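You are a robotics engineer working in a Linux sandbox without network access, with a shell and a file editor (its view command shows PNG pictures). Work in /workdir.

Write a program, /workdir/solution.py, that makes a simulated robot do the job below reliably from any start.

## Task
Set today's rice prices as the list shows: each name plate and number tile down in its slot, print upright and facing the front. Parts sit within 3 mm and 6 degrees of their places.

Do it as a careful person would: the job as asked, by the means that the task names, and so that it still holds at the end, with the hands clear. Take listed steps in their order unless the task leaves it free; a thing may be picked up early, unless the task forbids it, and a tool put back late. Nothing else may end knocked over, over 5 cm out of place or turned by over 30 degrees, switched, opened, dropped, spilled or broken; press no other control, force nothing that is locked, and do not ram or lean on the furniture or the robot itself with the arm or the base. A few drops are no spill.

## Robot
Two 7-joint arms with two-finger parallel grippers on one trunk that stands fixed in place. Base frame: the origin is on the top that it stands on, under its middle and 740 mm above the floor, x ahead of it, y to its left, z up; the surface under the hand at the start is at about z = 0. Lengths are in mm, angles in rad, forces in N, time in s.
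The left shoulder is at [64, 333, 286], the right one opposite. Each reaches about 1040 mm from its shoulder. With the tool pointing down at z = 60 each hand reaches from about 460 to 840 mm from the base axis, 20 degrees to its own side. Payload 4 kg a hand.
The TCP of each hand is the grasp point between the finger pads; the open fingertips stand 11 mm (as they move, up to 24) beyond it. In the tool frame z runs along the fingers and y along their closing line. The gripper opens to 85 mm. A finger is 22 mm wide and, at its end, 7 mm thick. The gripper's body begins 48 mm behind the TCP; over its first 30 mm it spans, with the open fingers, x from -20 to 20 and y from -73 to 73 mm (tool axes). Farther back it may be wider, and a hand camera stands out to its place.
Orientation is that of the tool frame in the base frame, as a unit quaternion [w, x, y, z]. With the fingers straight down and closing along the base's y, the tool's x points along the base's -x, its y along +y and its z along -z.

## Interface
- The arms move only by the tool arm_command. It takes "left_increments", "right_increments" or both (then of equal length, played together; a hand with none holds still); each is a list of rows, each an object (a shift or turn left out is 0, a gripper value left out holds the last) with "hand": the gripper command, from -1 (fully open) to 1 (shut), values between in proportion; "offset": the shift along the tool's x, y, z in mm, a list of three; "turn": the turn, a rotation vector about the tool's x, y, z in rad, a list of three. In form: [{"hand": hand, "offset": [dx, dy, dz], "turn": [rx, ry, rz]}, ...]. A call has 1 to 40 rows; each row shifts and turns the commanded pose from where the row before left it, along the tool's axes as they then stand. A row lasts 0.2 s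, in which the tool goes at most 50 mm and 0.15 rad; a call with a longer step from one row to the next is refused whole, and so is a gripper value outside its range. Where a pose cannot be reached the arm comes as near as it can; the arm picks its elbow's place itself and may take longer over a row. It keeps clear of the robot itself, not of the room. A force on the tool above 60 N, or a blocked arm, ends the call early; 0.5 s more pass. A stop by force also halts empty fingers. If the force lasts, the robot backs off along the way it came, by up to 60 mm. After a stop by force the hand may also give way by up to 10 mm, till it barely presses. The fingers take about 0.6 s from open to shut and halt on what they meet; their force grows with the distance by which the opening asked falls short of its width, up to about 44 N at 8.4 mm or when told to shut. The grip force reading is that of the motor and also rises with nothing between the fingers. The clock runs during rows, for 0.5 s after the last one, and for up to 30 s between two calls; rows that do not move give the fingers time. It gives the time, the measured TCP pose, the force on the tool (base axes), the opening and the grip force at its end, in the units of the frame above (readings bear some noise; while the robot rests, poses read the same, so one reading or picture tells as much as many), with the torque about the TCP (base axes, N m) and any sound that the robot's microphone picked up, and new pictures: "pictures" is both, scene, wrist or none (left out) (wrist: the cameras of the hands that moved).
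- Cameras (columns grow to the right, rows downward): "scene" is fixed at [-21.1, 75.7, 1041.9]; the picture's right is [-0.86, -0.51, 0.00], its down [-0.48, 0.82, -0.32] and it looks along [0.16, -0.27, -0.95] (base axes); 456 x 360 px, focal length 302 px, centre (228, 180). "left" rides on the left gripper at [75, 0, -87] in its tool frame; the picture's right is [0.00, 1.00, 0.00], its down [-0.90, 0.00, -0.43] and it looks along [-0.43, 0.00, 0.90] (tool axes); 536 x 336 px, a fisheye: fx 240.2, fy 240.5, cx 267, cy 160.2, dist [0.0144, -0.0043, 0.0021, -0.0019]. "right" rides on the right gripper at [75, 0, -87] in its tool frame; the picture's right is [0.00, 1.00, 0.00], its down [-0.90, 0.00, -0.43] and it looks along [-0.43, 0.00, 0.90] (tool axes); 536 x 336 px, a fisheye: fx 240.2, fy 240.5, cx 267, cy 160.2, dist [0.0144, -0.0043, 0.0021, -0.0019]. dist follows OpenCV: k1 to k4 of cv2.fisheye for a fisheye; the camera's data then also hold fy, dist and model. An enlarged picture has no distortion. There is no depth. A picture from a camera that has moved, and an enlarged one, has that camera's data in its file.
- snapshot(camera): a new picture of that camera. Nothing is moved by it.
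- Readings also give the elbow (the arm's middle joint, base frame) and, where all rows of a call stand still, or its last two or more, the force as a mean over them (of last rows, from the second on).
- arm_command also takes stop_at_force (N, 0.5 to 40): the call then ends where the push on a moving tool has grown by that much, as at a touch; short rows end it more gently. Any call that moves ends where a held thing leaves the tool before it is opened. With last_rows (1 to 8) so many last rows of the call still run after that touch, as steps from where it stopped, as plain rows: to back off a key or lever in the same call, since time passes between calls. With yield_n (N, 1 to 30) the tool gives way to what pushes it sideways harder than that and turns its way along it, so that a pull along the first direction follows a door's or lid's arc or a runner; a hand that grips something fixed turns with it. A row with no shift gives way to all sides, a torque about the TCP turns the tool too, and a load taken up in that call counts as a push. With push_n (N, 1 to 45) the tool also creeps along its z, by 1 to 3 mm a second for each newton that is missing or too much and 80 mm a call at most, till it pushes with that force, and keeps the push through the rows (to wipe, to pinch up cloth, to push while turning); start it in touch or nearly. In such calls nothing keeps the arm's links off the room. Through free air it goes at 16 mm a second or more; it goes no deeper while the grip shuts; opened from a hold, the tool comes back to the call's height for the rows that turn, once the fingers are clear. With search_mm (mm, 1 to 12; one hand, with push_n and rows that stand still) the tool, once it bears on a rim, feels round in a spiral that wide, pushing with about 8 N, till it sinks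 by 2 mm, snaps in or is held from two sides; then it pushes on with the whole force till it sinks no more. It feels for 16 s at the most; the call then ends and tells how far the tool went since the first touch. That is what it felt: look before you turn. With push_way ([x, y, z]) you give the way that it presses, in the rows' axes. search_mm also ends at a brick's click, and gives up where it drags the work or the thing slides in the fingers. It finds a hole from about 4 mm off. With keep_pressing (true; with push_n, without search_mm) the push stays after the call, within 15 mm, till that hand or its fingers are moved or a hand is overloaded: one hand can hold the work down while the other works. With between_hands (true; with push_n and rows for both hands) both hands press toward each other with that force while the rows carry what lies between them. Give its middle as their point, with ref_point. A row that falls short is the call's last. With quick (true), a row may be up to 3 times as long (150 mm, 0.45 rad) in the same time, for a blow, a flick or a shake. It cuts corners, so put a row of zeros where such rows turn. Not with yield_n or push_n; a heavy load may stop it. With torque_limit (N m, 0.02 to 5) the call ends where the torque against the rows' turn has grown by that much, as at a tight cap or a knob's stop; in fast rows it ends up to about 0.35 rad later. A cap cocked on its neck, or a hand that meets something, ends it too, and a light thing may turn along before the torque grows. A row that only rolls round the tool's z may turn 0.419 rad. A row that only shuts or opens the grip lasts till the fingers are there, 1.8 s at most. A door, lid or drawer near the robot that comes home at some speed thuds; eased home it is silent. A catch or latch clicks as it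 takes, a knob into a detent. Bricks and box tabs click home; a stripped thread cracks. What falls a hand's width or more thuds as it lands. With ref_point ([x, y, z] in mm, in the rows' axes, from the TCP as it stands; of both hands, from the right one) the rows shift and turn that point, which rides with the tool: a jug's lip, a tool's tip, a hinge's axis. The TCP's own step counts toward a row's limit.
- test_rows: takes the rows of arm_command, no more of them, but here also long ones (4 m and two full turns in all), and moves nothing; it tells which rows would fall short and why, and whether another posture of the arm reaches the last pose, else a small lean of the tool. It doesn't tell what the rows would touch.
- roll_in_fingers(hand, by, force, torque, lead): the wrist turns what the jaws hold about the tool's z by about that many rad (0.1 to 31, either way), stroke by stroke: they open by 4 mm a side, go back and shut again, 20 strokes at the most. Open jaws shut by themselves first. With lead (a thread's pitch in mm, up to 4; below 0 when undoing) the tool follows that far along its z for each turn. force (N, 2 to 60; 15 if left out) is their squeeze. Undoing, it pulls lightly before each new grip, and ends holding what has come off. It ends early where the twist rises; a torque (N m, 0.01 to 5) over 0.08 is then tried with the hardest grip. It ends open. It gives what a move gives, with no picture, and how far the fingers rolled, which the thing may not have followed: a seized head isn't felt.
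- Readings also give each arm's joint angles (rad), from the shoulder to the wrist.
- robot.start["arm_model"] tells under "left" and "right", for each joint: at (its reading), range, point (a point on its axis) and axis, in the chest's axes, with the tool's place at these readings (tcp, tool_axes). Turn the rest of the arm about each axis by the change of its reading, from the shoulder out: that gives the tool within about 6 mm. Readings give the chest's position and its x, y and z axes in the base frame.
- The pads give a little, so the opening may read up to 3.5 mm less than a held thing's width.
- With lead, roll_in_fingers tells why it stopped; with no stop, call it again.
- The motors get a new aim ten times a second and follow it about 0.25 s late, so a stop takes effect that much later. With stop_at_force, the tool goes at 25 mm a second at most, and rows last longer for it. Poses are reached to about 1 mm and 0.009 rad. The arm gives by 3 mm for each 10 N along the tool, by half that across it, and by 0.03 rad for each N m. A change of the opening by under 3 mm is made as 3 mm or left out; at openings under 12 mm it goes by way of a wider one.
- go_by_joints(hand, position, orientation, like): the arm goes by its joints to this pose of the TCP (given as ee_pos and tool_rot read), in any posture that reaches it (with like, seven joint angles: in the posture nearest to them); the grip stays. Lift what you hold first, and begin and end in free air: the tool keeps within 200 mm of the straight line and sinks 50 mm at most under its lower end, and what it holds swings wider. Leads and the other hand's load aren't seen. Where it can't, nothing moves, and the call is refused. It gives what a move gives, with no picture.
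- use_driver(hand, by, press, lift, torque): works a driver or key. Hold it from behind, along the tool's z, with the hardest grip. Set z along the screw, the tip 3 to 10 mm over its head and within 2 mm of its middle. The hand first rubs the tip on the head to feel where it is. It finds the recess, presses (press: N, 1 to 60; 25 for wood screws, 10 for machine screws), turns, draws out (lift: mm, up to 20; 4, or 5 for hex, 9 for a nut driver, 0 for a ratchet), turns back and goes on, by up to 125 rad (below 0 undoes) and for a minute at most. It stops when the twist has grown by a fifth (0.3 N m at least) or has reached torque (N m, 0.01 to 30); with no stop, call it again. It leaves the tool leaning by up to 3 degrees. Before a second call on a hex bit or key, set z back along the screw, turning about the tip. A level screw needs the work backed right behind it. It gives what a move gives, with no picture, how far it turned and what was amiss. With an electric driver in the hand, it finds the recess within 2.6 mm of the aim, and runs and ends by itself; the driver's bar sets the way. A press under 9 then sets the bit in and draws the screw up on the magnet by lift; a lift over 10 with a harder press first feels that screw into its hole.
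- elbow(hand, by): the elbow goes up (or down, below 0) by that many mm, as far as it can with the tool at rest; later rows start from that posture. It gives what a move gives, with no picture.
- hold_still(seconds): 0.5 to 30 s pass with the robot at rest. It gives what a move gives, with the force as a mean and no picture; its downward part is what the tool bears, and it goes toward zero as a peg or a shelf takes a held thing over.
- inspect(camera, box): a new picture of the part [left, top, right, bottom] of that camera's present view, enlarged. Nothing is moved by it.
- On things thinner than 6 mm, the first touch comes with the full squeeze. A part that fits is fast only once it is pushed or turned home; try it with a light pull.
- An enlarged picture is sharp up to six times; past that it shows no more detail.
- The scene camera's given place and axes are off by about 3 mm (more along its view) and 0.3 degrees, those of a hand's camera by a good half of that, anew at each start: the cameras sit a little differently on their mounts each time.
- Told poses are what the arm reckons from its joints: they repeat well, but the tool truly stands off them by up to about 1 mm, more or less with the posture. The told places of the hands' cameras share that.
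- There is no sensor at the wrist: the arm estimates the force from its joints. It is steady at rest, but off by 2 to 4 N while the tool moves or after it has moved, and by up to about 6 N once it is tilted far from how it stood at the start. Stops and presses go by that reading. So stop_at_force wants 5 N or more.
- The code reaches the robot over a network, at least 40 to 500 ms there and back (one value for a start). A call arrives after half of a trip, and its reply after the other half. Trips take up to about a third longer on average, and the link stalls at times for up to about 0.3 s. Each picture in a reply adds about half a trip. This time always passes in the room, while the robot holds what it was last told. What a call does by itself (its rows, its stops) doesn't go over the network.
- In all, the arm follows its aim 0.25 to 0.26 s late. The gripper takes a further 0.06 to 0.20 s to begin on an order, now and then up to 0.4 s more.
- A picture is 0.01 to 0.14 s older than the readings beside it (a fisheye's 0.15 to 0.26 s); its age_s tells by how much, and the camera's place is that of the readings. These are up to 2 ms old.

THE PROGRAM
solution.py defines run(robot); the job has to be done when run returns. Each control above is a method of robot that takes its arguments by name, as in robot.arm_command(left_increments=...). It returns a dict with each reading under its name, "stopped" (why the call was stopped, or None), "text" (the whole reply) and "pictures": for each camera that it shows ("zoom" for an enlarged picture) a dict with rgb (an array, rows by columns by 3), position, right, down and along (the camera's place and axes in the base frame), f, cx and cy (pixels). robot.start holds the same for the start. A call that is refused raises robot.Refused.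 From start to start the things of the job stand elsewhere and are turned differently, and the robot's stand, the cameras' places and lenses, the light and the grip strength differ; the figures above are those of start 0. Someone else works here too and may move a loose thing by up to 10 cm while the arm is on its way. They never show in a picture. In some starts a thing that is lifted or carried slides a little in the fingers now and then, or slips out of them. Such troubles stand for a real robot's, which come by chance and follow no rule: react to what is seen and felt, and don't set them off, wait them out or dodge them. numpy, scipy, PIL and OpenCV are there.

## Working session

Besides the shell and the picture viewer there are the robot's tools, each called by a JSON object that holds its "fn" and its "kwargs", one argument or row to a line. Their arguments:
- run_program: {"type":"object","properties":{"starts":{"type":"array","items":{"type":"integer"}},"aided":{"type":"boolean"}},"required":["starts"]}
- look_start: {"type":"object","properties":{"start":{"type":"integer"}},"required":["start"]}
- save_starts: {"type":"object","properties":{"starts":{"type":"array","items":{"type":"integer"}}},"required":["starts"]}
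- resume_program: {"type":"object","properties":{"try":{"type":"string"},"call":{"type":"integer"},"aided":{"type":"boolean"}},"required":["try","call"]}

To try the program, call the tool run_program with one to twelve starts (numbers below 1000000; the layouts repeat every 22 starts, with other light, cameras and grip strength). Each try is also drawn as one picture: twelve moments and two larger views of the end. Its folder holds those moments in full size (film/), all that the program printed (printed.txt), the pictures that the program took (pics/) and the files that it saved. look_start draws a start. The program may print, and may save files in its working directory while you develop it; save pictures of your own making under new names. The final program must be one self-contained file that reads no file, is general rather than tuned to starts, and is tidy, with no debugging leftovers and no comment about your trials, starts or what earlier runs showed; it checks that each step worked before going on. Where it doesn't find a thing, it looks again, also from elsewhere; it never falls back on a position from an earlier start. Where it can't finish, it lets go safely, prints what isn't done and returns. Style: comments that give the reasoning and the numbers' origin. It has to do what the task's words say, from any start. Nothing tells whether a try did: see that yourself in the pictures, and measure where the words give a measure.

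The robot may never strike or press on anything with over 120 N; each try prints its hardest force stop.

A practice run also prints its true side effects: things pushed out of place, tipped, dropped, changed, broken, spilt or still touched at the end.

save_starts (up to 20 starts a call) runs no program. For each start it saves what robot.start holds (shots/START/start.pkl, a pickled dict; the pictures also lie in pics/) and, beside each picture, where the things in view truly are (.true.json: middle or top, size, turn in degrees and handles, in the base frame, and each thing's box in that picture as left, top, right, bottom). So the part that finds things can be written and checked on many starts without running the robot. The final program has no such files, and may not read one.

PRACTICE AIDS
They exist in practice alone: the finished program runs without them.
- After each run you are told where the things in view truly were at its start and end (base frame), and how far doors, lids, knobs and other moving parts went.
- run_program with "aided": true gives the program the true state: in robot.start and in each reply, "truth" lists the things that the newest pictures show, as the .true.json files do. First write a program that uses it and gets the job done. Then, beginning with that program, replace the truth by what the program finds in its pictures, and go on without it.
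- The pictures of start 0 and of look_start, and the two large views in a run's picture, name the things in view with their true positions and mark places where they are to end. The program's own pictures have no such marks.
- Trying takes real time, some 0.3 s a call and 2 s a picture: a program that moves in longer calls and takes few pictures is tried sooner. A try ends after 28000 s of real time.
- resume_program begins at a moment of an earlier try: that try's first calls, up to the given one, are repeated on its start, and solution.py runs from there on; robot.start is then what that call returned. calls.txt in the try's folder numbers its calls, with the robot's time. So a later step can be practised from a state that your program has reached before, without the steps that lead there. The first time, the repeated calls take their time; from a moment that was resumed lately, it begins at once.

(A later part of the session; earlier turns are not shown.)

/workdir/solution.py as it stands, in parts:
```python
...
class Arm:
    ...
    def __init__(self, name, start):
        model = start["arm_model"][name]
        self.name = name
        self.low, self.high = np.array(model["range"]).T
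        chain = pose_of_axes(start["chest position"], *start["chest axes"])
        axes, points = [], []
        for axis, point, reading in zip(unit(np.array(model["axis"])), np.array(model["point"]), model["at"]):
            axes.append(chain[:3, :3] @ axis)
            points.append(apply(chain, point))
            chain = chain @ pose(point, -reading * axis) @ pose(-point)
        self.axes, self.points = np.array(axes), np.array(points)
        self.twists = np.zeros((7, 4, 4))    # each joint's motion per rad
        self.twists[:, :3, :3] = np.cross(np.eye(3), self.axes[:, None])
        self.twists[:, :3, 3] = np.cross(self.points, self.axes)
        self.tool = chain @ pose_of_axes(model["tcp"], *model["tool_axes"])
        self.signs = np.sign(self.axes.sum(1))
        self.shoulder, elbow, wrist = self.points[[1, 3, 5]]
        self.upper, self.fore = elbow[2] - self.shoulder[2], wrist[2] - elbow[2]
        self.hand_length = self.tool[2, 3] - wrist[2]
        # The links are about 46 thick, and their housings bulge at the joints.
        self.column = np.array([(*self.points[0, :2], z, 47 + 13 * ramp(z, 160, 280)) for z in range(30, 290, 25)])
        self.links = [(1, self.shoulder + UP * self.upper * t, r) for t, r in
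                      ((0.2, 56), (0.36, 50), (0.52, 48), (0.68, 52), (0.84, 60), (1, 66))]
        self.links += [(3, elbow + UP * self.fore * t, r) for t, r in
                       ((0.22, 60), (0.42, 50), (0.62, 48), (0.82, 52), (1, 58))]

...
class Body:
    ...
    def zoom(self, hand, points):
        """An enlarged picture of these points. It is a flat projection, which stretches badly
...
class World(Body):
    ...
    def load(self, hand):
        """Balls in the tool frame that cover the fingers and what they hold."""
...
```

View /tmp/sheet117.png

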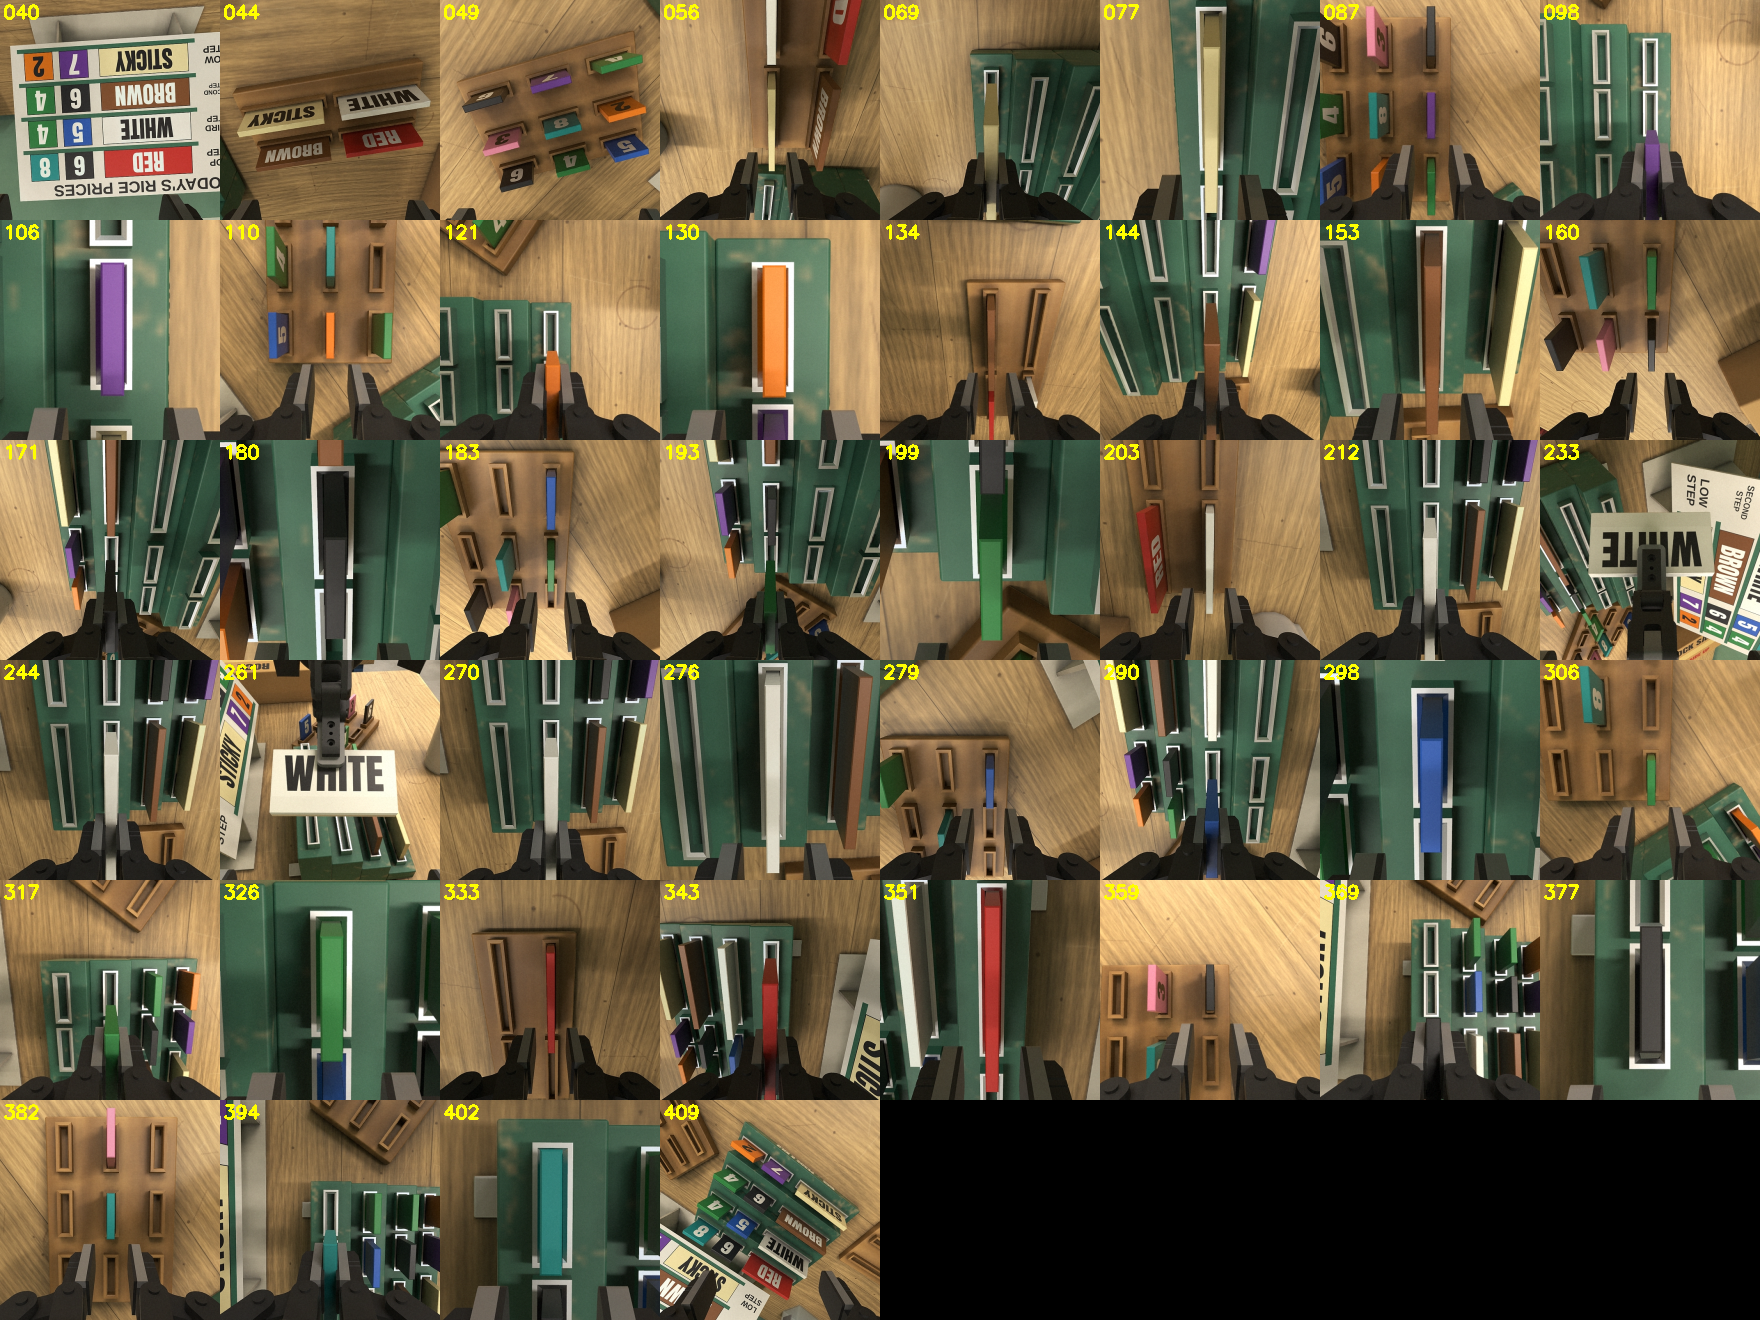

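{"fn": "run_program", "kwargs": {
  "starts": [120,121,122,123,124,125,126,127,128,129,130,131]
}}

```text
start 120: the program ran to its end; ended at 544 s after 319 calls; force stops 0; side effects: none; picture: runs/038_start120/film.png
truly, at the start (base frame, mm): red rice plate middle [285.0, 172.0, 48.0], turned -102.0 degrees; white rice plate middle [230.0, 184.0, 48.0], turned -102.0 degrees; brown rice plate middle [261.0, 55.0, 48.0], turned -102.0 degrees; sticky rice plate middle [206.0, 66.0, 48.0], turned -102.0 degrees; number five tile middle [303.0, -390.0, 48.0], turned -79.0 degrees; number two tile middle [254.0, -399.0, 48.0], turned -79.0 degrees; number four tile middle [205.0, -408.0, 48.0], turned -79.0 degrees; number four tile middle [316.0, -459.0, 48.0], turned -79.0 degrees; number eight tile middle [267.0, -468.0, 48.0], turned -79.0 degrees; number seven tile middle [218.0, -477.0, 48.0], turned -79.0 degrees; number six tile middle [329.0, -528.0, 48.0], turned -79.0 degrees; number six tile middle [230.0, -546.0, 48.0], turned -79.0 degrees; number three tile middle [280.0, -537.0, 48.0], turned -79.0 degrees; rice price list middle [541.0, -350.0, 173.0], turned -81.0 degrees; salt carton middle [467.0, -781.0, 45.0], turned -93.0 degrees; digit holder middle [267.0, -468.0, 15.0], turned -79.0 degrees
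truly, at the end (base frame, mm): red rice plate middle [335.0, -142.0, 122.0], turned -94.0 degrees; white rice plate middle [289.0, -139.0, 98.0], turned -94.0 degrees; brown rice plate middle [243.0, -137.0, 74.0], turned -94.0 degrees; sticky rice plate middle [197.0, -134.0, 50.0], turned -94.0 degrees; number five tile middle [283.0, -233.0, 98.0], turned -94.0 degrees; number two tile middle [188.0, -281.0, 50.0], turned -94.0 degrees; number four tile middle [234.0, -283.0, 74.0], turned -94.0 degrees; number four tile middle [280.0, -287.0, 98.0], turned -94.0 degrees; number eight tile middle [326.0, -289.0, 122.0], turned -93.0 degrees; number seven tile middle [192.0, -226.0, 50.0], turned -94.0 degrees; number six tile middle [329.0, -235.0, 122.0], turned -94.0 degrees; number six tile middle [238.0, -229.0, 74.0], turned -94.0 degrees; number three tile middle [280.0, -536.0, 48.0], turned -79.0 degrees; digit holder middle [267.0, -467.0, 15.0], turned -79.0 degrees; salt carton middle [467.0, -781.0, 45.0], turned -93.0 degrees; flour carton middle [539.0, 361.0, 45.0], turned -95.0 degrees
truly, parts that move: right clip turns from 0 (shut) to 100 (open) degrees: -0 at the start, -0 to -0 on the way, -0 at the end; left clip turns from 0 (shut) to 100 (open) degrees: -0 at the start, -0 to -0 on the way, -0 at the end
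All prices are set.

start 121: the program ran to its end; ended at 599 s after 323 calls; force stops 0; side effects: none; picture: runs/038_start121/film.png
truly, at the start (base frame, mm): red rice plate middle [177.0, 148.0, 48.0], turned -69.0 degrees; white rice plate middle [125.0, 128.0, 48.0], turned -69.0 degrees; brown rice plate middle [220.0, 36.0, 48.0], turned -69.0 degrees; sticky rice plate middle [168.0, 16.0, 48.0], turned -69.0 degrees; number five tile middle [350.0, -428.0, 48.0], turned -91.0 degrees; number two tile middle [300.0, -427.0, 48.0], turned -91.0 degrees; number four tile middle [250.0, -427.0, 48.0], turned -91.0 degrees; number four tile middle [349.0, -498.0, 48.0], turned -91.0 degrees; number eight tile middle [299.0, -497.0, 48.0], turned -91.0 degrees; number seven tile middle [249.0, -497.0, 48.0], turned -91.0 degrees; number six tile middle [349.0, -568.0, 48.0], turned -91.0 degrees; number six tile middle [249.0, -567.0, 48.0], turned -91.0 degrees; number three tile middle [299.0, -567.0, 48.0], turned -91.0 degrees; digit holder middle [299.0, -497.0, 15.0], turned -91.0 degrees; rice price list middle [573.0, -183.0, 173.0], turned -86.0 degrees; right clip middle [578.0, 71.0, 53.0], turned to -0.0 degrees (shut 0.0, open 100.0)
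truly, at the end (base frame, mm): red rice plate middle [381.0, -133.0, 122.0], turned -83.0 degrees; white rice plate middle [335.0, -139.0, 98.0], turned -83.0 degrees; brown rice plate middle [289.0, -145.0, 74.0], turned -84.0 degrees; sticky rice plate middle [243.0, -150.0, 50.0], turned -83.0 degrees; number five tile middle [346.0, -231.0, 98.0], turned -83.0 degrees; number two tile middle [260.0, -296.0, 50.0], turned -83.0 degrees; number four tile middle [352.0, -285.0, 98.0], turned -83.0 degrees; number four tile middle [306.0, -290.0, 74.0], turned -83.0 degrees; number eight tile middle [398.0, -280.0, 122.0], turned -83.0 degrees; number seven tile middle [254.0, -242.0, 50.0], turned -83.0 degrees; number six tile middle [391.0, -226.0, 122.0], turned -84.0 degrees; number six tile middle [300.0, -237.0, 74.0], turned -83.0 degrees; number three tile middle [298.0, -567.0, 48.0], turned -91.0 degrees; flour carton middle [492.0, 398.0, 45.0], turned -84.0 degrees; digit holder middle [299.0, -497.0, 15.0], turned -91.0 degrees
truly, parts that move: right clip turns from 0 (shut) to 100 (open) degrees: -0 at the start, -0 to -0 on the way, -0 at the end
plate from seat 2: it did not go into the socket
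All prices are set.

start 122: the program ran to its end; ended at 577 s after 332 calls; force stops 0; side effects: none; picture: runs/038_start122/film.png
truly, at the start (base frame, mm): red rice plate middle [329.0, 574.0, 48.0], turned -116.0 degrees; white rice plate middle [278.0, 598.0, 48.0], turned -116.0 degrees; brown rice plate middle [276.0, 466.0, 48.0], turned -116.0 degrees; sticky rice plate middle [226.0, 490.0, 48.0], turned -116.0 degrees; number five tile middle [231.0, 43.0, 48.0], turned -82.0 degrees; number two tile middle [182.0, 36.0, 48.0], turned -82.0 degrees; number four tile middle [132.0, 29.0, 48.0], turned -82.0 degrees; number four tile middle [241.0, -26.0, 48.0], turned -82.0 degrees; number eight tile middle [192.0, -33.0, 48.0], turned -82.0 degrees; number seven tile middle [143.0, -41.0, 48.0], turned -82.0 degrees; number six tile middle [252.0, -96.0, 48.0], turned -82.0 degrees; number six tile middle [153.0, -110.0, 48.0], turned -82.0 degrees; rice price list middle [551.0, 196.0, 173.0], turned -93.0 degrees; box lid middle [550.0, 546.0, 67.0], turned -103.0 degrees; left clip middle [572.0, 642.0, 53.0], turned to -0.0 degrees (shut 0.0, open 100.0); flour carton middle [507.0, 787.0, 45.0], turned -96.0 degrees
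truly, at the end (base frame, mm): red rice plate middle [295.0, 288.0, 122.0], turned -95.0 degrees; white rice plate middle [249.0, 291.0, 98.0], turned -95.0 degrees; brown rice plate middle [203.0, 296.0, 74.0], turned -95.0 degrees; sticky rice plate middle [157.0, 299.0, 50.0], turned -95.0 degrees; number five tile middle [241.0, 199.0, 98.0], turned -94.0 degrees; number two tile middle [145.0, 153.0, 50.0], turned -95.0 degrees; number four tile middle [191.0, 149.0, 74.0], turned -94.0 degrees; number four tile middle [237.0, 145.0, 98.0], turned -95.0 degrees; number eight tile middle [283.0, 141.0, 122.0], turned -95.0 degrees; number seven tile middle [149.0, 206.0, 50.0], turned -94.0 degrees; number six tile middle [287.0, 195.0, 122.0], turned -95.0 degrees; number six tile middle [195.0, 203.0, 74.0], turned -94.0 degrees; salt carton middle [415.0, -353.0, 45.0], turned -94.0 degrees; plate holder middle [277.0, 532.0, 15.0], turned -116.0 degrees; box lid middle [550.0, 546.0, 67.0], turned -103.0 degrees
truly, parts that move: left clip turns from 0 (shut) to 100 (open) degrees: -0 at the start, -0 to -0 on the way, -0 at the end; right clip turns from 0 (shut) to 100 (open) degrees: -0 at the start, -0 to -0 on the way, -0 at the end
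All prices are set.

start 123: the program ran to its end; ended at 541 s after 308 calls; force stops 0; side effects: none; picture: runs/038_start123/film.png
truly, at the start (base frame, mm): red rice plate middle [398.0, 597.0, 48.0], turned -103.0 degrees; white rice plate middle [343.0, 610.0, 48.0], turned -103.0 degrees; brown rice plate middle [370.0, 480.0, 48.0], turned -103.0 degrees; sticky rice plate middle [316.0, 493.0, 48.0], turned -103.0 degrees; number five tile middle [249.0, 18.0, 48.0], turned -71.0 degrees; number two tile middle [202.0, 2.0, 48.0], turned -71.0 degrees; number four tile middle [155.0, -15.0, 48.0], turned -71.0 degrees; number four tile middle [272.0, -48.0, 48.0], turned -71.0 degrees; number eight tile middle [225.0, -64.0, 48.0], turned -71.0 degrees; number seven tile middle [178.0, -81.0, 48.0], turned -71.0 degrees; number six tile middle [296.0, -114.0, 48.0], turned -71.0 degrees; number six tile middle [201.0, -147.0, 48.0], turned -71.0 degrees; rice price list middle [539.0, 150.0, 173.0], turned -90.0 degrees; number three tile middle [249.0, -130.0, 48.0], turned -71.0 degrees; right clip middle [572.0, 438.0, 53.0], turned to -0.0 degrees (shut 0.0, open 100.0); box lid middle [596.0, 534.0, 67.0], turned -104.0 degrees
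truly, at the end (base frame, mm): red rice plate middle [335.0, 281.0, 122.0], turned -96.0 degrees; white rice plate middle [290.0, 285.0, 98.0], turned -96.0 degrees; brown rice plate middle [244.0, 290.0, 74.0], turned -96.0 degrees; sticky rice plate middle [198.0, 294.0, 50.0], turned -96.0 degrees; number five tile middle [280.0, 192.0, 98.0], turned -96.0 degrees; number two tile middle [184.0, 149.0, 50.0], turned -96.0 degrees; number four tile middle [229.0, 144.0, 74.0], turned -96.0 degrees; number four tile middle [275.0, 139.0, 98.0], turned -96.0 degrees; number eight tile middle [321.0, 134.0, 122.0], turned -96.0 degrees; number seven tile middle [189.0, 201.0, 50.0], turned -96.0 degrees; number six tile middle [326.0, 187.0, 122.0], turned -96.0 degrees; number six tile middle [235.0, 197.0, 74.0], turned -96.0 degrees; salt carton middle [444.0, -363.0, 45.0], turned -95.0 degrees; plate holder middle [357.0, 545.0, 15.0], turned -103.0 degrees; number three tile middle [249.0, -130.0, 48.0], turned -71.0 degrees
truly, parts that move: right clip turns from 0 (shut) to 100 (open) degrees: -0 at the start, -0 to -0 on the way, -0 at the end
All prices are set.

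start 124: the program ran to its end; ended at 487 s after 300 calls; force stops 0; side effects: none; picture: runs/038_start124/film.png
truly, at the start (base frame, mm): red rice plate middle [187.0, 167.0, 48.0], turned -66.0 degrees; white rice plate middle [136.0, 144.0, 48.0], turned -66.0 degrees; brown rice plate middle [236.0, 57.0, 48.0], turned -66.0 degrees; sticky rice plate middle [185.0, 34.0, 48.0], turned -66.0 degrees; number five tile middle [442.0, -389.0, 48.0], turned -93.0 degrees; number two tile middle [392.0, -387.0, 48.0], turned -93.0 degrees; number four tile middle [343.0, -384.0, 48.0], turned -93.0 degrees; number four tile middle [438.0, -459.0, 48.0], turned -93.0 degrees; number eight tile middle [389.0, -457.0, 48.0], turned -93.0 degrees; number seven tile middle [339.0, -454.0, 48.0], turned -93.0 degrees; number six tile middle [435.0, -529.0, 48.0], turned -93.0 degrees; number six tile middle [335.0, -524.0, 48.0], turned -93.0 degrees; number three tile middle [385.0, -526.0, 48.0], turned -93.0 degrees; rice price list middle [624.0, -172.0, 173.0], turned -92.0 degrees; digit holder middle [389.0, -457.0, 15.0], turned -93.0 degrees; right clip middle [570.0, 84.0, 53.0], turned to -0.0 degrees (shut 0.0, open 100.0)
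truly, at the end (base frame, mm): red rice plate middle [367.0, -116.0, 122.0], turned -85.0 degrees; white rice plate middle [321.0, -120.0, 98.0], turned -85.0 degrees; brown rice plate middle [275.0, -125.0, 74.0], turned -85.0 degrees; sticky rice plate middle [230.0, -129.0, 50.0], turned -85.0 degrees; number five tile middle [330.0, -213.0, 98.0], turned -85.0 degrees; number two tile middle [243.0, -276.0, 50.0], turned -85.0 degrees; number four tile middle [334.0, -267.0, 98.0], turned -85.0 degrees; number four tile middle [289.0, -271.0, 74.0], turned -85.0 degrees; number eight tile middle [380.0, -262.0, 122.0], turned -85.0 degrees; number seven tile middle [238.0, -222.0, 50.0], turned -85.0 degrees; number six tile middle [284.0, -217.0, 74.0], turned -85.0 degrees; number six tile middle [375.0, -209.0, 122.0], turned -85.0 degrees; number three tile middle [384.0, -526.0, 48.0], turned -93.0 degrees; flour carton middle [491.0, 412.0, 45.0], turned -86.0 degrees; digit holder middle [388.0, -457.0, 15.0], turned -93.0 degrees
truly, parts that move: right clip turns from 0 (shut) to 100 (open) degrees: -0 at the start, -0 to -0 on the way, -0 at the end
All prices are set.

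start 125: the program ran to its end; ended at 717 s after 359 calls; force stops 0; side effects: none; picture: runs/038_start125/film.png
truly, at the start (base frame, mm): red rice plate middle [208.0, 81.0, 48.0], turned -110.0 degrees; white rice plate middle [155.0, 100.0, 48.0], turned -110.0 degrees; brown rice plate middle [168.0, -32.0, 48.0], turned -110.0 degrees; sticky rice plate middle [115.0, -13.0, 48.0], turned -110.0 degrees; number five tile middle [349.0, -497.0, 48.0], turned -121.0 degrees; number two tile middle [306.0, -472.0, 48.0], turned -121.0 degrees; number four tile middle [263.0, -446.0, 48.0], turned -121.0 degrees; number four tile middle [313.0, -557.0, 48.0], turned -121.0 degrees; number eight tile middle [270.0, -532.0, 48.0], turned -121.0 degrees; number seven tile middle [227.0, -506.0, 48.0], turned -121.0 degrees; number six tile middle [277.0, -617.0, 48.0], turned -121.0 degrees; number six tile middle [191.0, -566.0, 48.0], turned -121.0 degrees; right clip middle [570.0, -9.0, 53.0], turned to -0.0 degrees (shut 0.0, open 100.0); box lid middle [589.0, 88.0, 67.0], turned -101.0 degrees; clip box middle [589.0, 88.0, 32.0], turned -101.0 degrees; rice price list middle [524.0, -267.0, 173.0], turned -95.0 degrees
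truly, at the end (base frame, mm): red rice plate middle [341.0, -178.0, 122.0], turned -93.0 degrees; white rice plate middle [295.0, -176.0, 98.0], turned -93.0 degrees; brown rice plate middle [249.0, -173.0, 74.0], turned -93.0 degrees; sticky rice plate middle [203.0, -171.0, 50.0], turned -93.0 degrees; number five tile middle [291.0, -268.0, 98.0], turned -93.0 degrees; number two tile middle [196.0, -318.0, 50.0], turned -92.0 degrees; number four tile middle [288.0, -323.0, 98.0], turned -93.0 degrees; number four tile middle [242.0, -320.0, 74.0], turned -93.0 degrees; number eight tile middle [334.0, -324.0, 122.0], turned -93.0 degrees; number seven tile middle [198.0, -264.0, 50.0], turned -93.0 degrees; number six tile middle [245.0, -267.0, 74.0], turned -93.0 degrees; number six tile middle [337.0, -270.0, 122.0], turned -93.0 degrees; number three tile middle [234.0, -592.0, 48.0], turned -121.0 degrees; digit holder middle [270.0, -532.0, 15.0], turned -121.0 degrees; flour carton middle [538.0, 328.0, 45.0], turned -94.0 degrees
truly, parts that move: right clip turns from 0 (shut) to 100 (open) degrees: -0 at the start, -0 to -0 on the way, -0 at the end; left clip turns from 0 (shut) to 100 (open) degrees: -0 at the start, -0 to -0 on the way, -0 at the end
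plate from seat 3: it did not go into the socket
All prices are set.

start 126: the program ran to its end; ended at 695 s after 331 calls; force stops 0; side effects: none; picture: runs/038_start126/film.png
truly, at the start (base frame, mm): red rice plate middle [184.0, 135.0, 48.0], turned -64.0 degrees; white rice plate middle [134.0, 110.0, 48.0], turned -64.0 degrees; brown rice plate middle [237.0, 27.0, 48.0], turned -64.0 degrees; sticky rice plate middle [187.0, 2.0, 48.0], turned -64.0 degrees; number five tile middle [381.0, -409.0, 48.0], turned -97.0 degrees; number two tile middle [331.0, -403.0, 48.0], turned -97.0 degrees; number four tile middle [281.0, -396.0, 48.0], turned -97.0 degrees; number four tile middle [372.0, -479.0, 48.0], turned -97.0 degrees; number eight tile middle [322.0, -472.0, 48.0], turned -97.0 degrees; number seven tile middle [272.0, -466.0, 48.0], turned -97.0 degrees; number six tile middle [362.0, -548.0, 48.0], turned -97.0 degrees; number six tile middle [263.0, -535.0, 48.0], turned -97.0 degrees; rice price list middle [582.0, -250.0, 173.0], turned -96.0 degrees; right clip middle [564.0, 54.0, 53.0], turned to -0.0 degrees (shut 0.0, open 100.0); number three tile middle [313.0, -542.0, 48.0], turned -97.0 degrees; digit holder middle [322.0, -472.0, 15.0], turned -97.0 degrees
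truly, at the end (base frame, mm): red rice plate middle [356.0, -139.0, 122.0], turned -86.0 degrees; white rice plate middle [309.0, -142.0, 98.0], turned -86.0 degrees; brown rice plate middle [264.0, -146.0, 74.0], turned -86.0 degrees; sticky rice plate middle [218.0, -149.0, 50.0], turned -86.0 degrees; number five tile middle [315.0, -235.0, 98.0], turned -86.0 degrees; number two tile middle [227.0, -296.0, 50.0], turned -86.0 degrees; number four tile middle [319.0, -289.0, 98.0], turned -86.0 degrees; number four tile middle [273.0, -292.0, 74.0], turned -86.0 degrees; number eight tile middle [365.0, -287.0, 122.0], turned -86.0 degrees; number seven tile middle [223.0, -242.0, 50.0], turned -86.0 degrees; number six tile middle [269.0, -239.0, 74.0], turned -86.0 degrees; number six tile middle [361.0, -233.0, 122.0], turned -86.0 degrees; number three tile middle [313.0, -542.0, 48.0], turned -97.0 degrees; flour carton middle [495.0, 385.0, 45.0], turned -87.0 degrees; digit holder middle [322.0, -472.0, 15.0], turned -97.0 degrees
truly, parts that move: right clip turns from 0 (shut) to 100 (open) degrees: -0 at the start, -0 to -0 on the way, -0 at the end
plate from seat 2: it did not go into the socket
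All prices are set.

start 127: the program ran to its end; ended at 563 s after 310 calls; force stops 0; side effects: none; picture: runs/038_start127/film.png
truly, at the start (base frame, mm): red rice plate middle [167.0, 187.0, 48.0], turned -66.0 degrees; white rice plate middle [116.0, 164.0, 48.0], turned -66.0 degrees; brown rice plate middle [217.0, 77.0, 48.0], turned -66.0 degrees; sticky rice plate middle [165.0, 54.0, 48.0], turned -66.0 degrees; number five tile middle [360.0, -399.0, 48.0], turned -88.0 degrees; number two tile middle [310.0, -401.0, 48.0], turned -88.0 degrees; number four tile middle [260.0, -402.0, 48.0], turned -88.0 degrees; number four tile middle [362.0, -469.0, 48.0], turned -88.0 degrees; number eight tile middle [312.0, -471.0, 48.0], turned -88.0 degrees; number seven tile middle [262.0, -472.0, 48.0], turned -88.0 degrees; number six tile middle [364.0, -539.0, 48.0], turned -88.0 degrees; number six tile middle [265.0, -542.0, 48.0], turned -88.0 degrees; rice price list middle [541.0, -258.0, 173.0], turned -88.0 degrees; number three tile middle [314.0, -541.0, 48.0], turned -88.0 degrees; right clip middle [554.0, 70.0, 53.0], turned to -0.0 degrees (shut 0.0, open 100.0); digit holder middle [312.0, -471.0, 15.0], turned -88.0 degrees
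truly, at the end (base frame, mm): red rice plate middle [332.0, -107.0, 122.0], turned -91.0 degrees; white rice plate middle [285.0, -106.0, 98.0], turned -91.0 degrees; brown rice plate middle [240.0, -106.0, 74.0], turned -91.0 degrees; sticky rice plate middle [193.0, -105.0, 50.0], turned -91.0 degrees; number five tile middle [284.0, -199.0, 98.0], turned -91.0 degrees; number two tile middle [191.0, -252.0, 50.0], turned -91.0 degrees; number four tile middle [237.0, -253.0, 74.0], turned -91.0 degrees; number four tile middle [283.0, -253.0, 98.0], turned -91.0 degrees; number eight tile middle [329.0, -255.0, 122.0], turned -91.0 degrees; number seven tile middle [191.0, -198.0, 50.0], turned -91.0 degrees; number six tile middle [238.0, -199.0, 74.0], turned -91.0 degrees; number six tile middle [330.0, -200.0, 122.0], turned -91.0 degrees; number three tile middle [314.0, -541.0, 48.0], turned -88.0 degrees; flour carton middle [511.0, 405.0, 45.0], turned -92.0 degrees; digit holder middle [312.0, -471.0, 15.0], turned -88.0 degrees; salt carton middle [494.0, -739.0, 45.0], turned -90.0 degrees
truly, parts that move: right clip turns from 0 (shut) to 100 (open) degrees: -0 at the start, -0 to -0 on the way, -0 at the end
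All prices are set.

start 128: the program ran to its end; ended at 578 s after 315 calls; force stops 0; side effects: none; picture: runs/038_start128/film.png
truly, at the start (base frame, mm): red rice plate middle [231.0, 101.0, 48.0], turned -74.0 degrees; white rice plate middle [178.0, 85.0, 48.0], turned -74.0 degrees; brown rice plate middle [265.0, -14.0, 48.0], turned -74.0 degrees; sticky rice plate middle [211.0, -30.0, 48.0], turned -74.0 degrees; number five tile middle [317.0, -491.0, 48.0], turned -99.0 degrees; number two tile middle [268.0, -483.0, 48.0], turned -99.0 degrees; number four tile middle [218.0, -476.0, 48.0], turned -99.0 degrees; number four tile middle [307.0, -560.0, 48.0], turned -99.0 degrees; number eight tile middle [257.0, -552.0, 48.0], turned -99.0 degrees; number seven tile middle [208.0, -545.0, 48.0], turned -99.0 degrees; number six tile middle [297.0, -629.0, 48.0], turned -99.0 degrees; number six tile middle [198.0, -614.0, 48.0], turned -99.0 degrees; right clip middle [577.0, -33.0, 53.0], turned to -0.0 degrees (shut 0.0, open 100.0); box lid middle [589.0, 65.0, 67.0], turned -97.0 degrees; rice price list middle [595.0, -330.0, 173.0], turned -96.0 degrees; clip box middle [589.0, 65.0, 32.0], turned -97.0 degrees
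truly, at the end (base frame, mm): red rice plate middle [360.0, -217.0, 122.0], turned -89.0 degrees; white rice plate middle [314.0, -218.0, 98.0], turned -89.0 degrees; brown rice plate middle [268.0, -219.0, 74.0], turned -89.0 degrees; sticky rice plate middle [222.0, -220.0, 50.0], turned -89.0 degrees; number five tile middle [315.0, -311.0, 98.0], turned -89.0 degrees; number two tile middle [224.0, -367.0, 50.0], turned -89.0 degrees; number four tile middle [270.0, -366.0, 74.0], turned -89.0 degrees; number four tile middle [316.0, -365.0, 98.0], turned -89.0 degrees; number eight tile middle [363.0, -363.0, 122.0], turned -89.0 degrees; number seven tile middle [223.0, -313.0, 50.0], turned -89.0 degrees; number six tile middle [269.0, -312.0, 74.0], turned -89.0 degrees; number six tile middle [361.0, -311.0, 122.0], turned -89.0 degrees; number three tile middle [246.0, -621.0, 48.0], turned -98.0 degrees; digit holder middle [256.0, -552.0, 15.0], turned -99.0 degrees; flour carton middle [523.0, 301.0, 45.0], turned -90.0 degrees
truly, parts that move: right clip turns from 0 (shut) to 100 (open) degrees: -0 at the start, -0 to -0 on the way, -0 at the end
All prices are set.

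start 129: the program ran to its end; ended at 593 s after 321 calls; force stops 0; side effects: none; picture: runs/038_start129/film.png
truly, at the start (base frame, mm): red rice plate middle [185.0, 30.0, 48.0], turned -100.0 degrees; white rice plate middle [130.0, 40.0, 48.0], turned -100.0 degrees; brown rice plate middle [164.0, -88.0, 48.0], turned -100.0 degrees; sticky rice plate middle [108.0, -78.0, 48.0], turned -100.0 degrees; number five tile middle [346.0, -477.0, 48.0], turned -82.0 degrees; number two tile middle [297.0, -484.0, 48.0], turned -82.0 degrees; number four tile middle [247.0, -491.0, 48.0], turned -82.0 degrees; number four tile middle [356.0, -546.0, 48.0], turned -82.0 degrees; number eight tile middle [306.0, -553.0, 48.0], turned -82.0 degrees; number seven tile middle [257.0, -560.0, 48.0], turned -82.0 degrees; number six tile middle [365.0, -616.0, 48.0], turned -82.0 degrees; number six tile middle [266.0, -629.0, 48.0], turned -82.0 degrees; box lid middle [569.0, 23.0, 67.0], turned -100.0 degrees; right clip middle [552.0, -74.0, 53.0], turned to -0.0 degrees (shut 0.0, open 100.0); number three tile middle [316.0, -623.0, 48.0], turned -82.0 degrees; clip box middle [569.0, 23.0, 32.0], turned -100.0 degrees
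truly, at the end (base frame, mm): red rice plate middle [325.0, -246.0, 122.0], turned -92.0 degrees; white rice plate middle [279.0, -244.0, 98.0], turned -92.0 degrees; brown rice plate middle [233.0, -243.0, 74.0], turned -92.0 degrees; sticky rice plate middle [187.0, -240.0, 50.0], turned -92.0 degrees; number five tile middle [275.0, -337.0, 98.0], turned -92.0 degrees; number two tile middle [181.0, -387.0, 50.0], turned -92.0 degrees; number four tile middle [227.0, -389.0, 74.0], turned -92.0 degrees; number four tile middle [273.0, -391.0, 98.0], turned -92.0 degrees; number eight tile middle [319.0, -393.0, 122.0], turned -92.0 degrees; number seven tile middle [183.0, -334.0, 50.0], turned -92.0 degrees; number six tile middle [229.0, -335.0, 74.0], turned -92.0 degrees; number six tile middle [321.0, -338.0, 122.0], turned -93.0 degrees; number three tile middle [316.0, -623.0, 48.0], turned -82.0 degrees; digit holder middle [306.0, -553.0, 15.0], turned -82.0 degrees; flour carton middle [517.0, 262.0, 45.0], turned -93.0 degrees
truly, parts that move: right clip turns from 0 (shut) to 100 (open) degrees: -0 at the start, -0 to -0 on the way, -0 at the end; left clip turns from 0 (shut) to 100 (open) degrees: -0 at the start, -0 to -0 on the way, -0 at the end
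All prices are set.

start 130: the program ran to its end; ended at 567 s after 294 calls; force stops 0; side effects: none; picture: runs/038_start130/film.png
truly, at the start (base frame, mm): red rice plate middle [170.0, 138.0, 48.0], turned -92.0 degrees; white rice plate middle [114.0, 140.0, 48.0], turned -92.0 degrees; brown rice plate middle [167.0, 18.0, 48.0], turned -92.0 degrees; sticky rice plate middle [111.0, 20.0, 48.0], turned -92.0 degrees; number five tile middle [448.0, -355.0, 48.0], turned -92.0 degrees; number two tile middle [399.0, -354.0, 48.0], turned -92.0 degrees; number four tile middle [349.0, -352.0, 48.0], turned -92.0 degrees; number four tile middle [446.0, -425.0, 48.0], turned -92.0 degrees; number eight tile middle [396.0, -424.0, 48.0], turned -92.0 degrees; number seven tile middle [346.0, -422.0, 48.0], turned -92.0 degrees; number six tile middle [444.0, -495.0, 48.0], turned -92.0 degrees; number six tile middle [344.0, -492.0, 48.0], turned -92.0 degrees; rice price list middle [599.0, -142.0, 173.0], turned -86.0 degrees; number three tile middle [394.0, -494.0, 48.0], turned -92.0 degrees; digit holder middle [396.0, -424.0, 15.0], turned -92.0 degrees; right clip middle [581.0, 113.0, 53.0], turned to -0.0 degrees (shut 0.0, open 100.0)
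truly, at the end (base frame, mm): red rice plate middle [376.0, -85.0, 122.0], turned -85.0 degrees; white rice plate middle [330.0, -88.0, 98.0], turned -86.0 degrees; brown rice plate middle [284.0, -92.0, 74.0], turned -85.0 degrees; sticky rice plate middle [239.0, -95.0, 50.0], turned -85.0 degrees; number five tile middle [338.0, -181.0, 98.0], turned -85.0 degrees; number two tile middle [250.0, -242.0, 50.0], turned -85.0 degrees; number four tile middle [342.0, -235.0, 98.0], turned -85.0 degrees; number four tile middle [296.0, -239.0, 74.0], turned -85.0 degrees; number eight tile middle [388.0, -230.0, 122.0], turned -85.0 degrees; number seven tile middle [246.0, -188.0, 50.0], turned -85.0 degrees; number six tile middle [292.0, -184.0, 74.0], turned -85.0 degrees; number six tile middle [384.0, -177.0, 122.0], turned -85.0 degrees; number three tile middle [394.0, -494.0, 48.0], turned -92.0 degrees; flour carton middle [506.0, 443.0, 45.0], turned -86.0 degrees
truly, parts that move: right clip turns from 0 (shut) to 100 (open) degrees: -0 at the start, -0 to -0 on the way, -0 at the end
All prices are set.

start 131: the program ran to its end; ended at 571 s after 318 calls; force stops 0; side effects: none; picture: runs/038_start131/film.png
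truly, at the start (base frame, mm): red rice plate middle [307.0, 642.0, 48.0], turned -106.0 degrees; white rice plate middle [253.0, 657.0, 48.0], turned -106.0 degrees; brown rice plate middle [274.0, 527.0, 48.0], turned -106.0 degrees; sticky rice plate middle [220.0, 542.0, 48.0], turned -106.0 degrees; number five tile middle [230.0, 125.0, 48.0], turned -73.0 degrees; number two tile middle [182.0, 110.0, 48.0], turned -73.0 degrees; number four tile middle [135.0, 95.0, 48.0], turned -73.0 degrees; number four tile middle [251.0, 58.0, 48.0], turned -73.0 degrees; number eight tile middle [203.0, 43.0, 48.0], turned -73.0 degrees; number seven tile middle [155.0, 28.0, 48.0], turned -73.0 degrees; number six tile middle [271.0, -9.0, 48.0], turned -73.0 degrees; number six tile middle [176.0, -39.0, 48.0], turned -73.0 degrees; right clip middle [520.0, 572.0, 53.0], turned to -0.0 degrees (shut 0.0, open 100.0); number three tile middle [224.0, -24.0, 48.0], turned -73.0 degrees; box lid middle [527.0, 670.0, 67.0], turned -94.0 degrees; rice price list middle [561.0, 235.0, 173.0], turned -77.0 degrees
truly, at the end (base frame, mm): red rice plate middle [315.0, 375.0, 122.0], turned -86.0 degrees; white rice plate middle [268.0, 372.0, 98.0], turned -86.0 degrees; brown rice plate middle [223.0, 368.0, 74.0], turned -86.0 degrees; sticky rice plate middle [177.0, 365.0, 50.0], turned -86.0 degrees; number five tile middle [276.0, 280.0, 98.0], turned -86.0 degrees; number two tile middle [188.0, 219.0, 50.0], turned -86.0 degrees; number four tile middle [234.0, 221.0, 74.0], turned -86.0 degrees; number four tile middle [280.0, 225.0, 98.0], turned -86.0 degrees; number eight tile middle [325.0, 229.0, 122.0], turned -85.0 degrees; number seven tile middle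 [184.0, 273.0, 50.0], turned -86.0 degrees; number six tile middle [322.0, 283.0, 122.0], turned -86.0 degrees; number six tile middle [230.0, 276.0, 74.0], turned -86.0 degrees; plate holder middle [263.0, 592.0, 15.0], turned -106.0 degrees; box lid middle [527.0, 670.0, 67.0], turned -94.0 degrees; right clip middle [520.0, 572.0, 53.0], turned to -0.0 degrees (shut 0.0, open 100.0)
truly, parts that move: right clip turns from 0 (shut) to 100 (open) degrees: -0 at the start, -0 to -0 on the way, -0 at the end
All prices are set.
```

```bash
cd /workdir && cmp solution.py runs/038_start131/solution.py && cmp solution.py runs/037_start20/solution.py && echo same && python3 - <<'EOF'
import glob, cv2, json, numpy as np
def cell(p,label,n=400,rot=False):
    im=cv2.imread(p)
    if rot: im=im[::-1,::-1]
    k=min(n/im.shape[1],n/im.shape[0]); im=cv2.resize(im,None,fx=k,fy=k,interpolation=cv2.INTER_AREA)
    c=np.zeros((n,n,3),np.uint8); c[:im.shape[0],:im.shape[1]]=im[:n,:n]
    cv2.putText(c,label,(5,25),0,0.8,(0,255,255),2); return c
ims=[]
for s in range(120,132):
    p=sorted(glob.glob(f'runs/038_start{s}/pics/*.png'))[-1]
    j=json.load(open(p[:-3]+'json')); j=j.get('camera',j) if isinstance(j.get('camera'),dict) else j
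    ims.append(cell(p,str(s),rot=j['right'][1]>0))
cv2.imwrite('/tmp/last12b.png',np.vstack([np.hstack(ims[i:i+4]) for i in (0,4,8)]))
ims=[]
for r,s in ((37,20),(37,117),(38,121),(38,125),(38,126),(37,119)):
    for p in sorted(glob.glob(f'runs/0{r}_start{s}/pics/*zoom.png'))[9:-1]:
        j=json.load(open(p[:-3]+'json')); j=j.get('camera',j) if isinstance(j.get('camera'),dict) else j
        if j['position'][2]>335 or j['along'][2]>-0.3: ims.append(cell(p,f"{s}:{p.split('/')[-1][:3]}")); print(s,p,np.round(j['position']),np.round(j['along'],2))
while len(ims)%4: ims.append(ims[0]*0)
cv2.imwrite('/tmp/shown.png',np.vstack([np.hstack(ims[i:i+4]) for i in range(0,len(ims),4)]))
EOF
```

```text
same
20 runs/037_start20/pics/188_zoom.png [265. 146. 401.] [ 0.49 -0.62 -0.61]
117 runs/037_start117/pics/233_zoom.png [247. 144. 395.] [ 0.3  -0.8  -0.52]
117 runs/037_start117/pics/261_zoom.png [331. 167. 394.] [-0.01 -0.6  -0.8 ]
121 runs/038_start121/pics/093_zoom.png [ 247. -144.  393.] [ 0.3   0.8  -0.52]
125 runs/038_start125/pics/329_zoom.png [260. -34. 481.] [ 0.21  0.79 -0.58]
125 runs/038_start125/pics/344_zoom.png [ 343. -140.  336.] [-0.01 -0.22 -0.98]
126 runs/038_start126/pics/101_zoom.png [ 247. -144.  394.] [ 0.3   0.8  -0.52]
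119 runs/037_start119/pics/174_zoom.png [405. 146. 398.] [-0.43 -0.63 -0.64]
```

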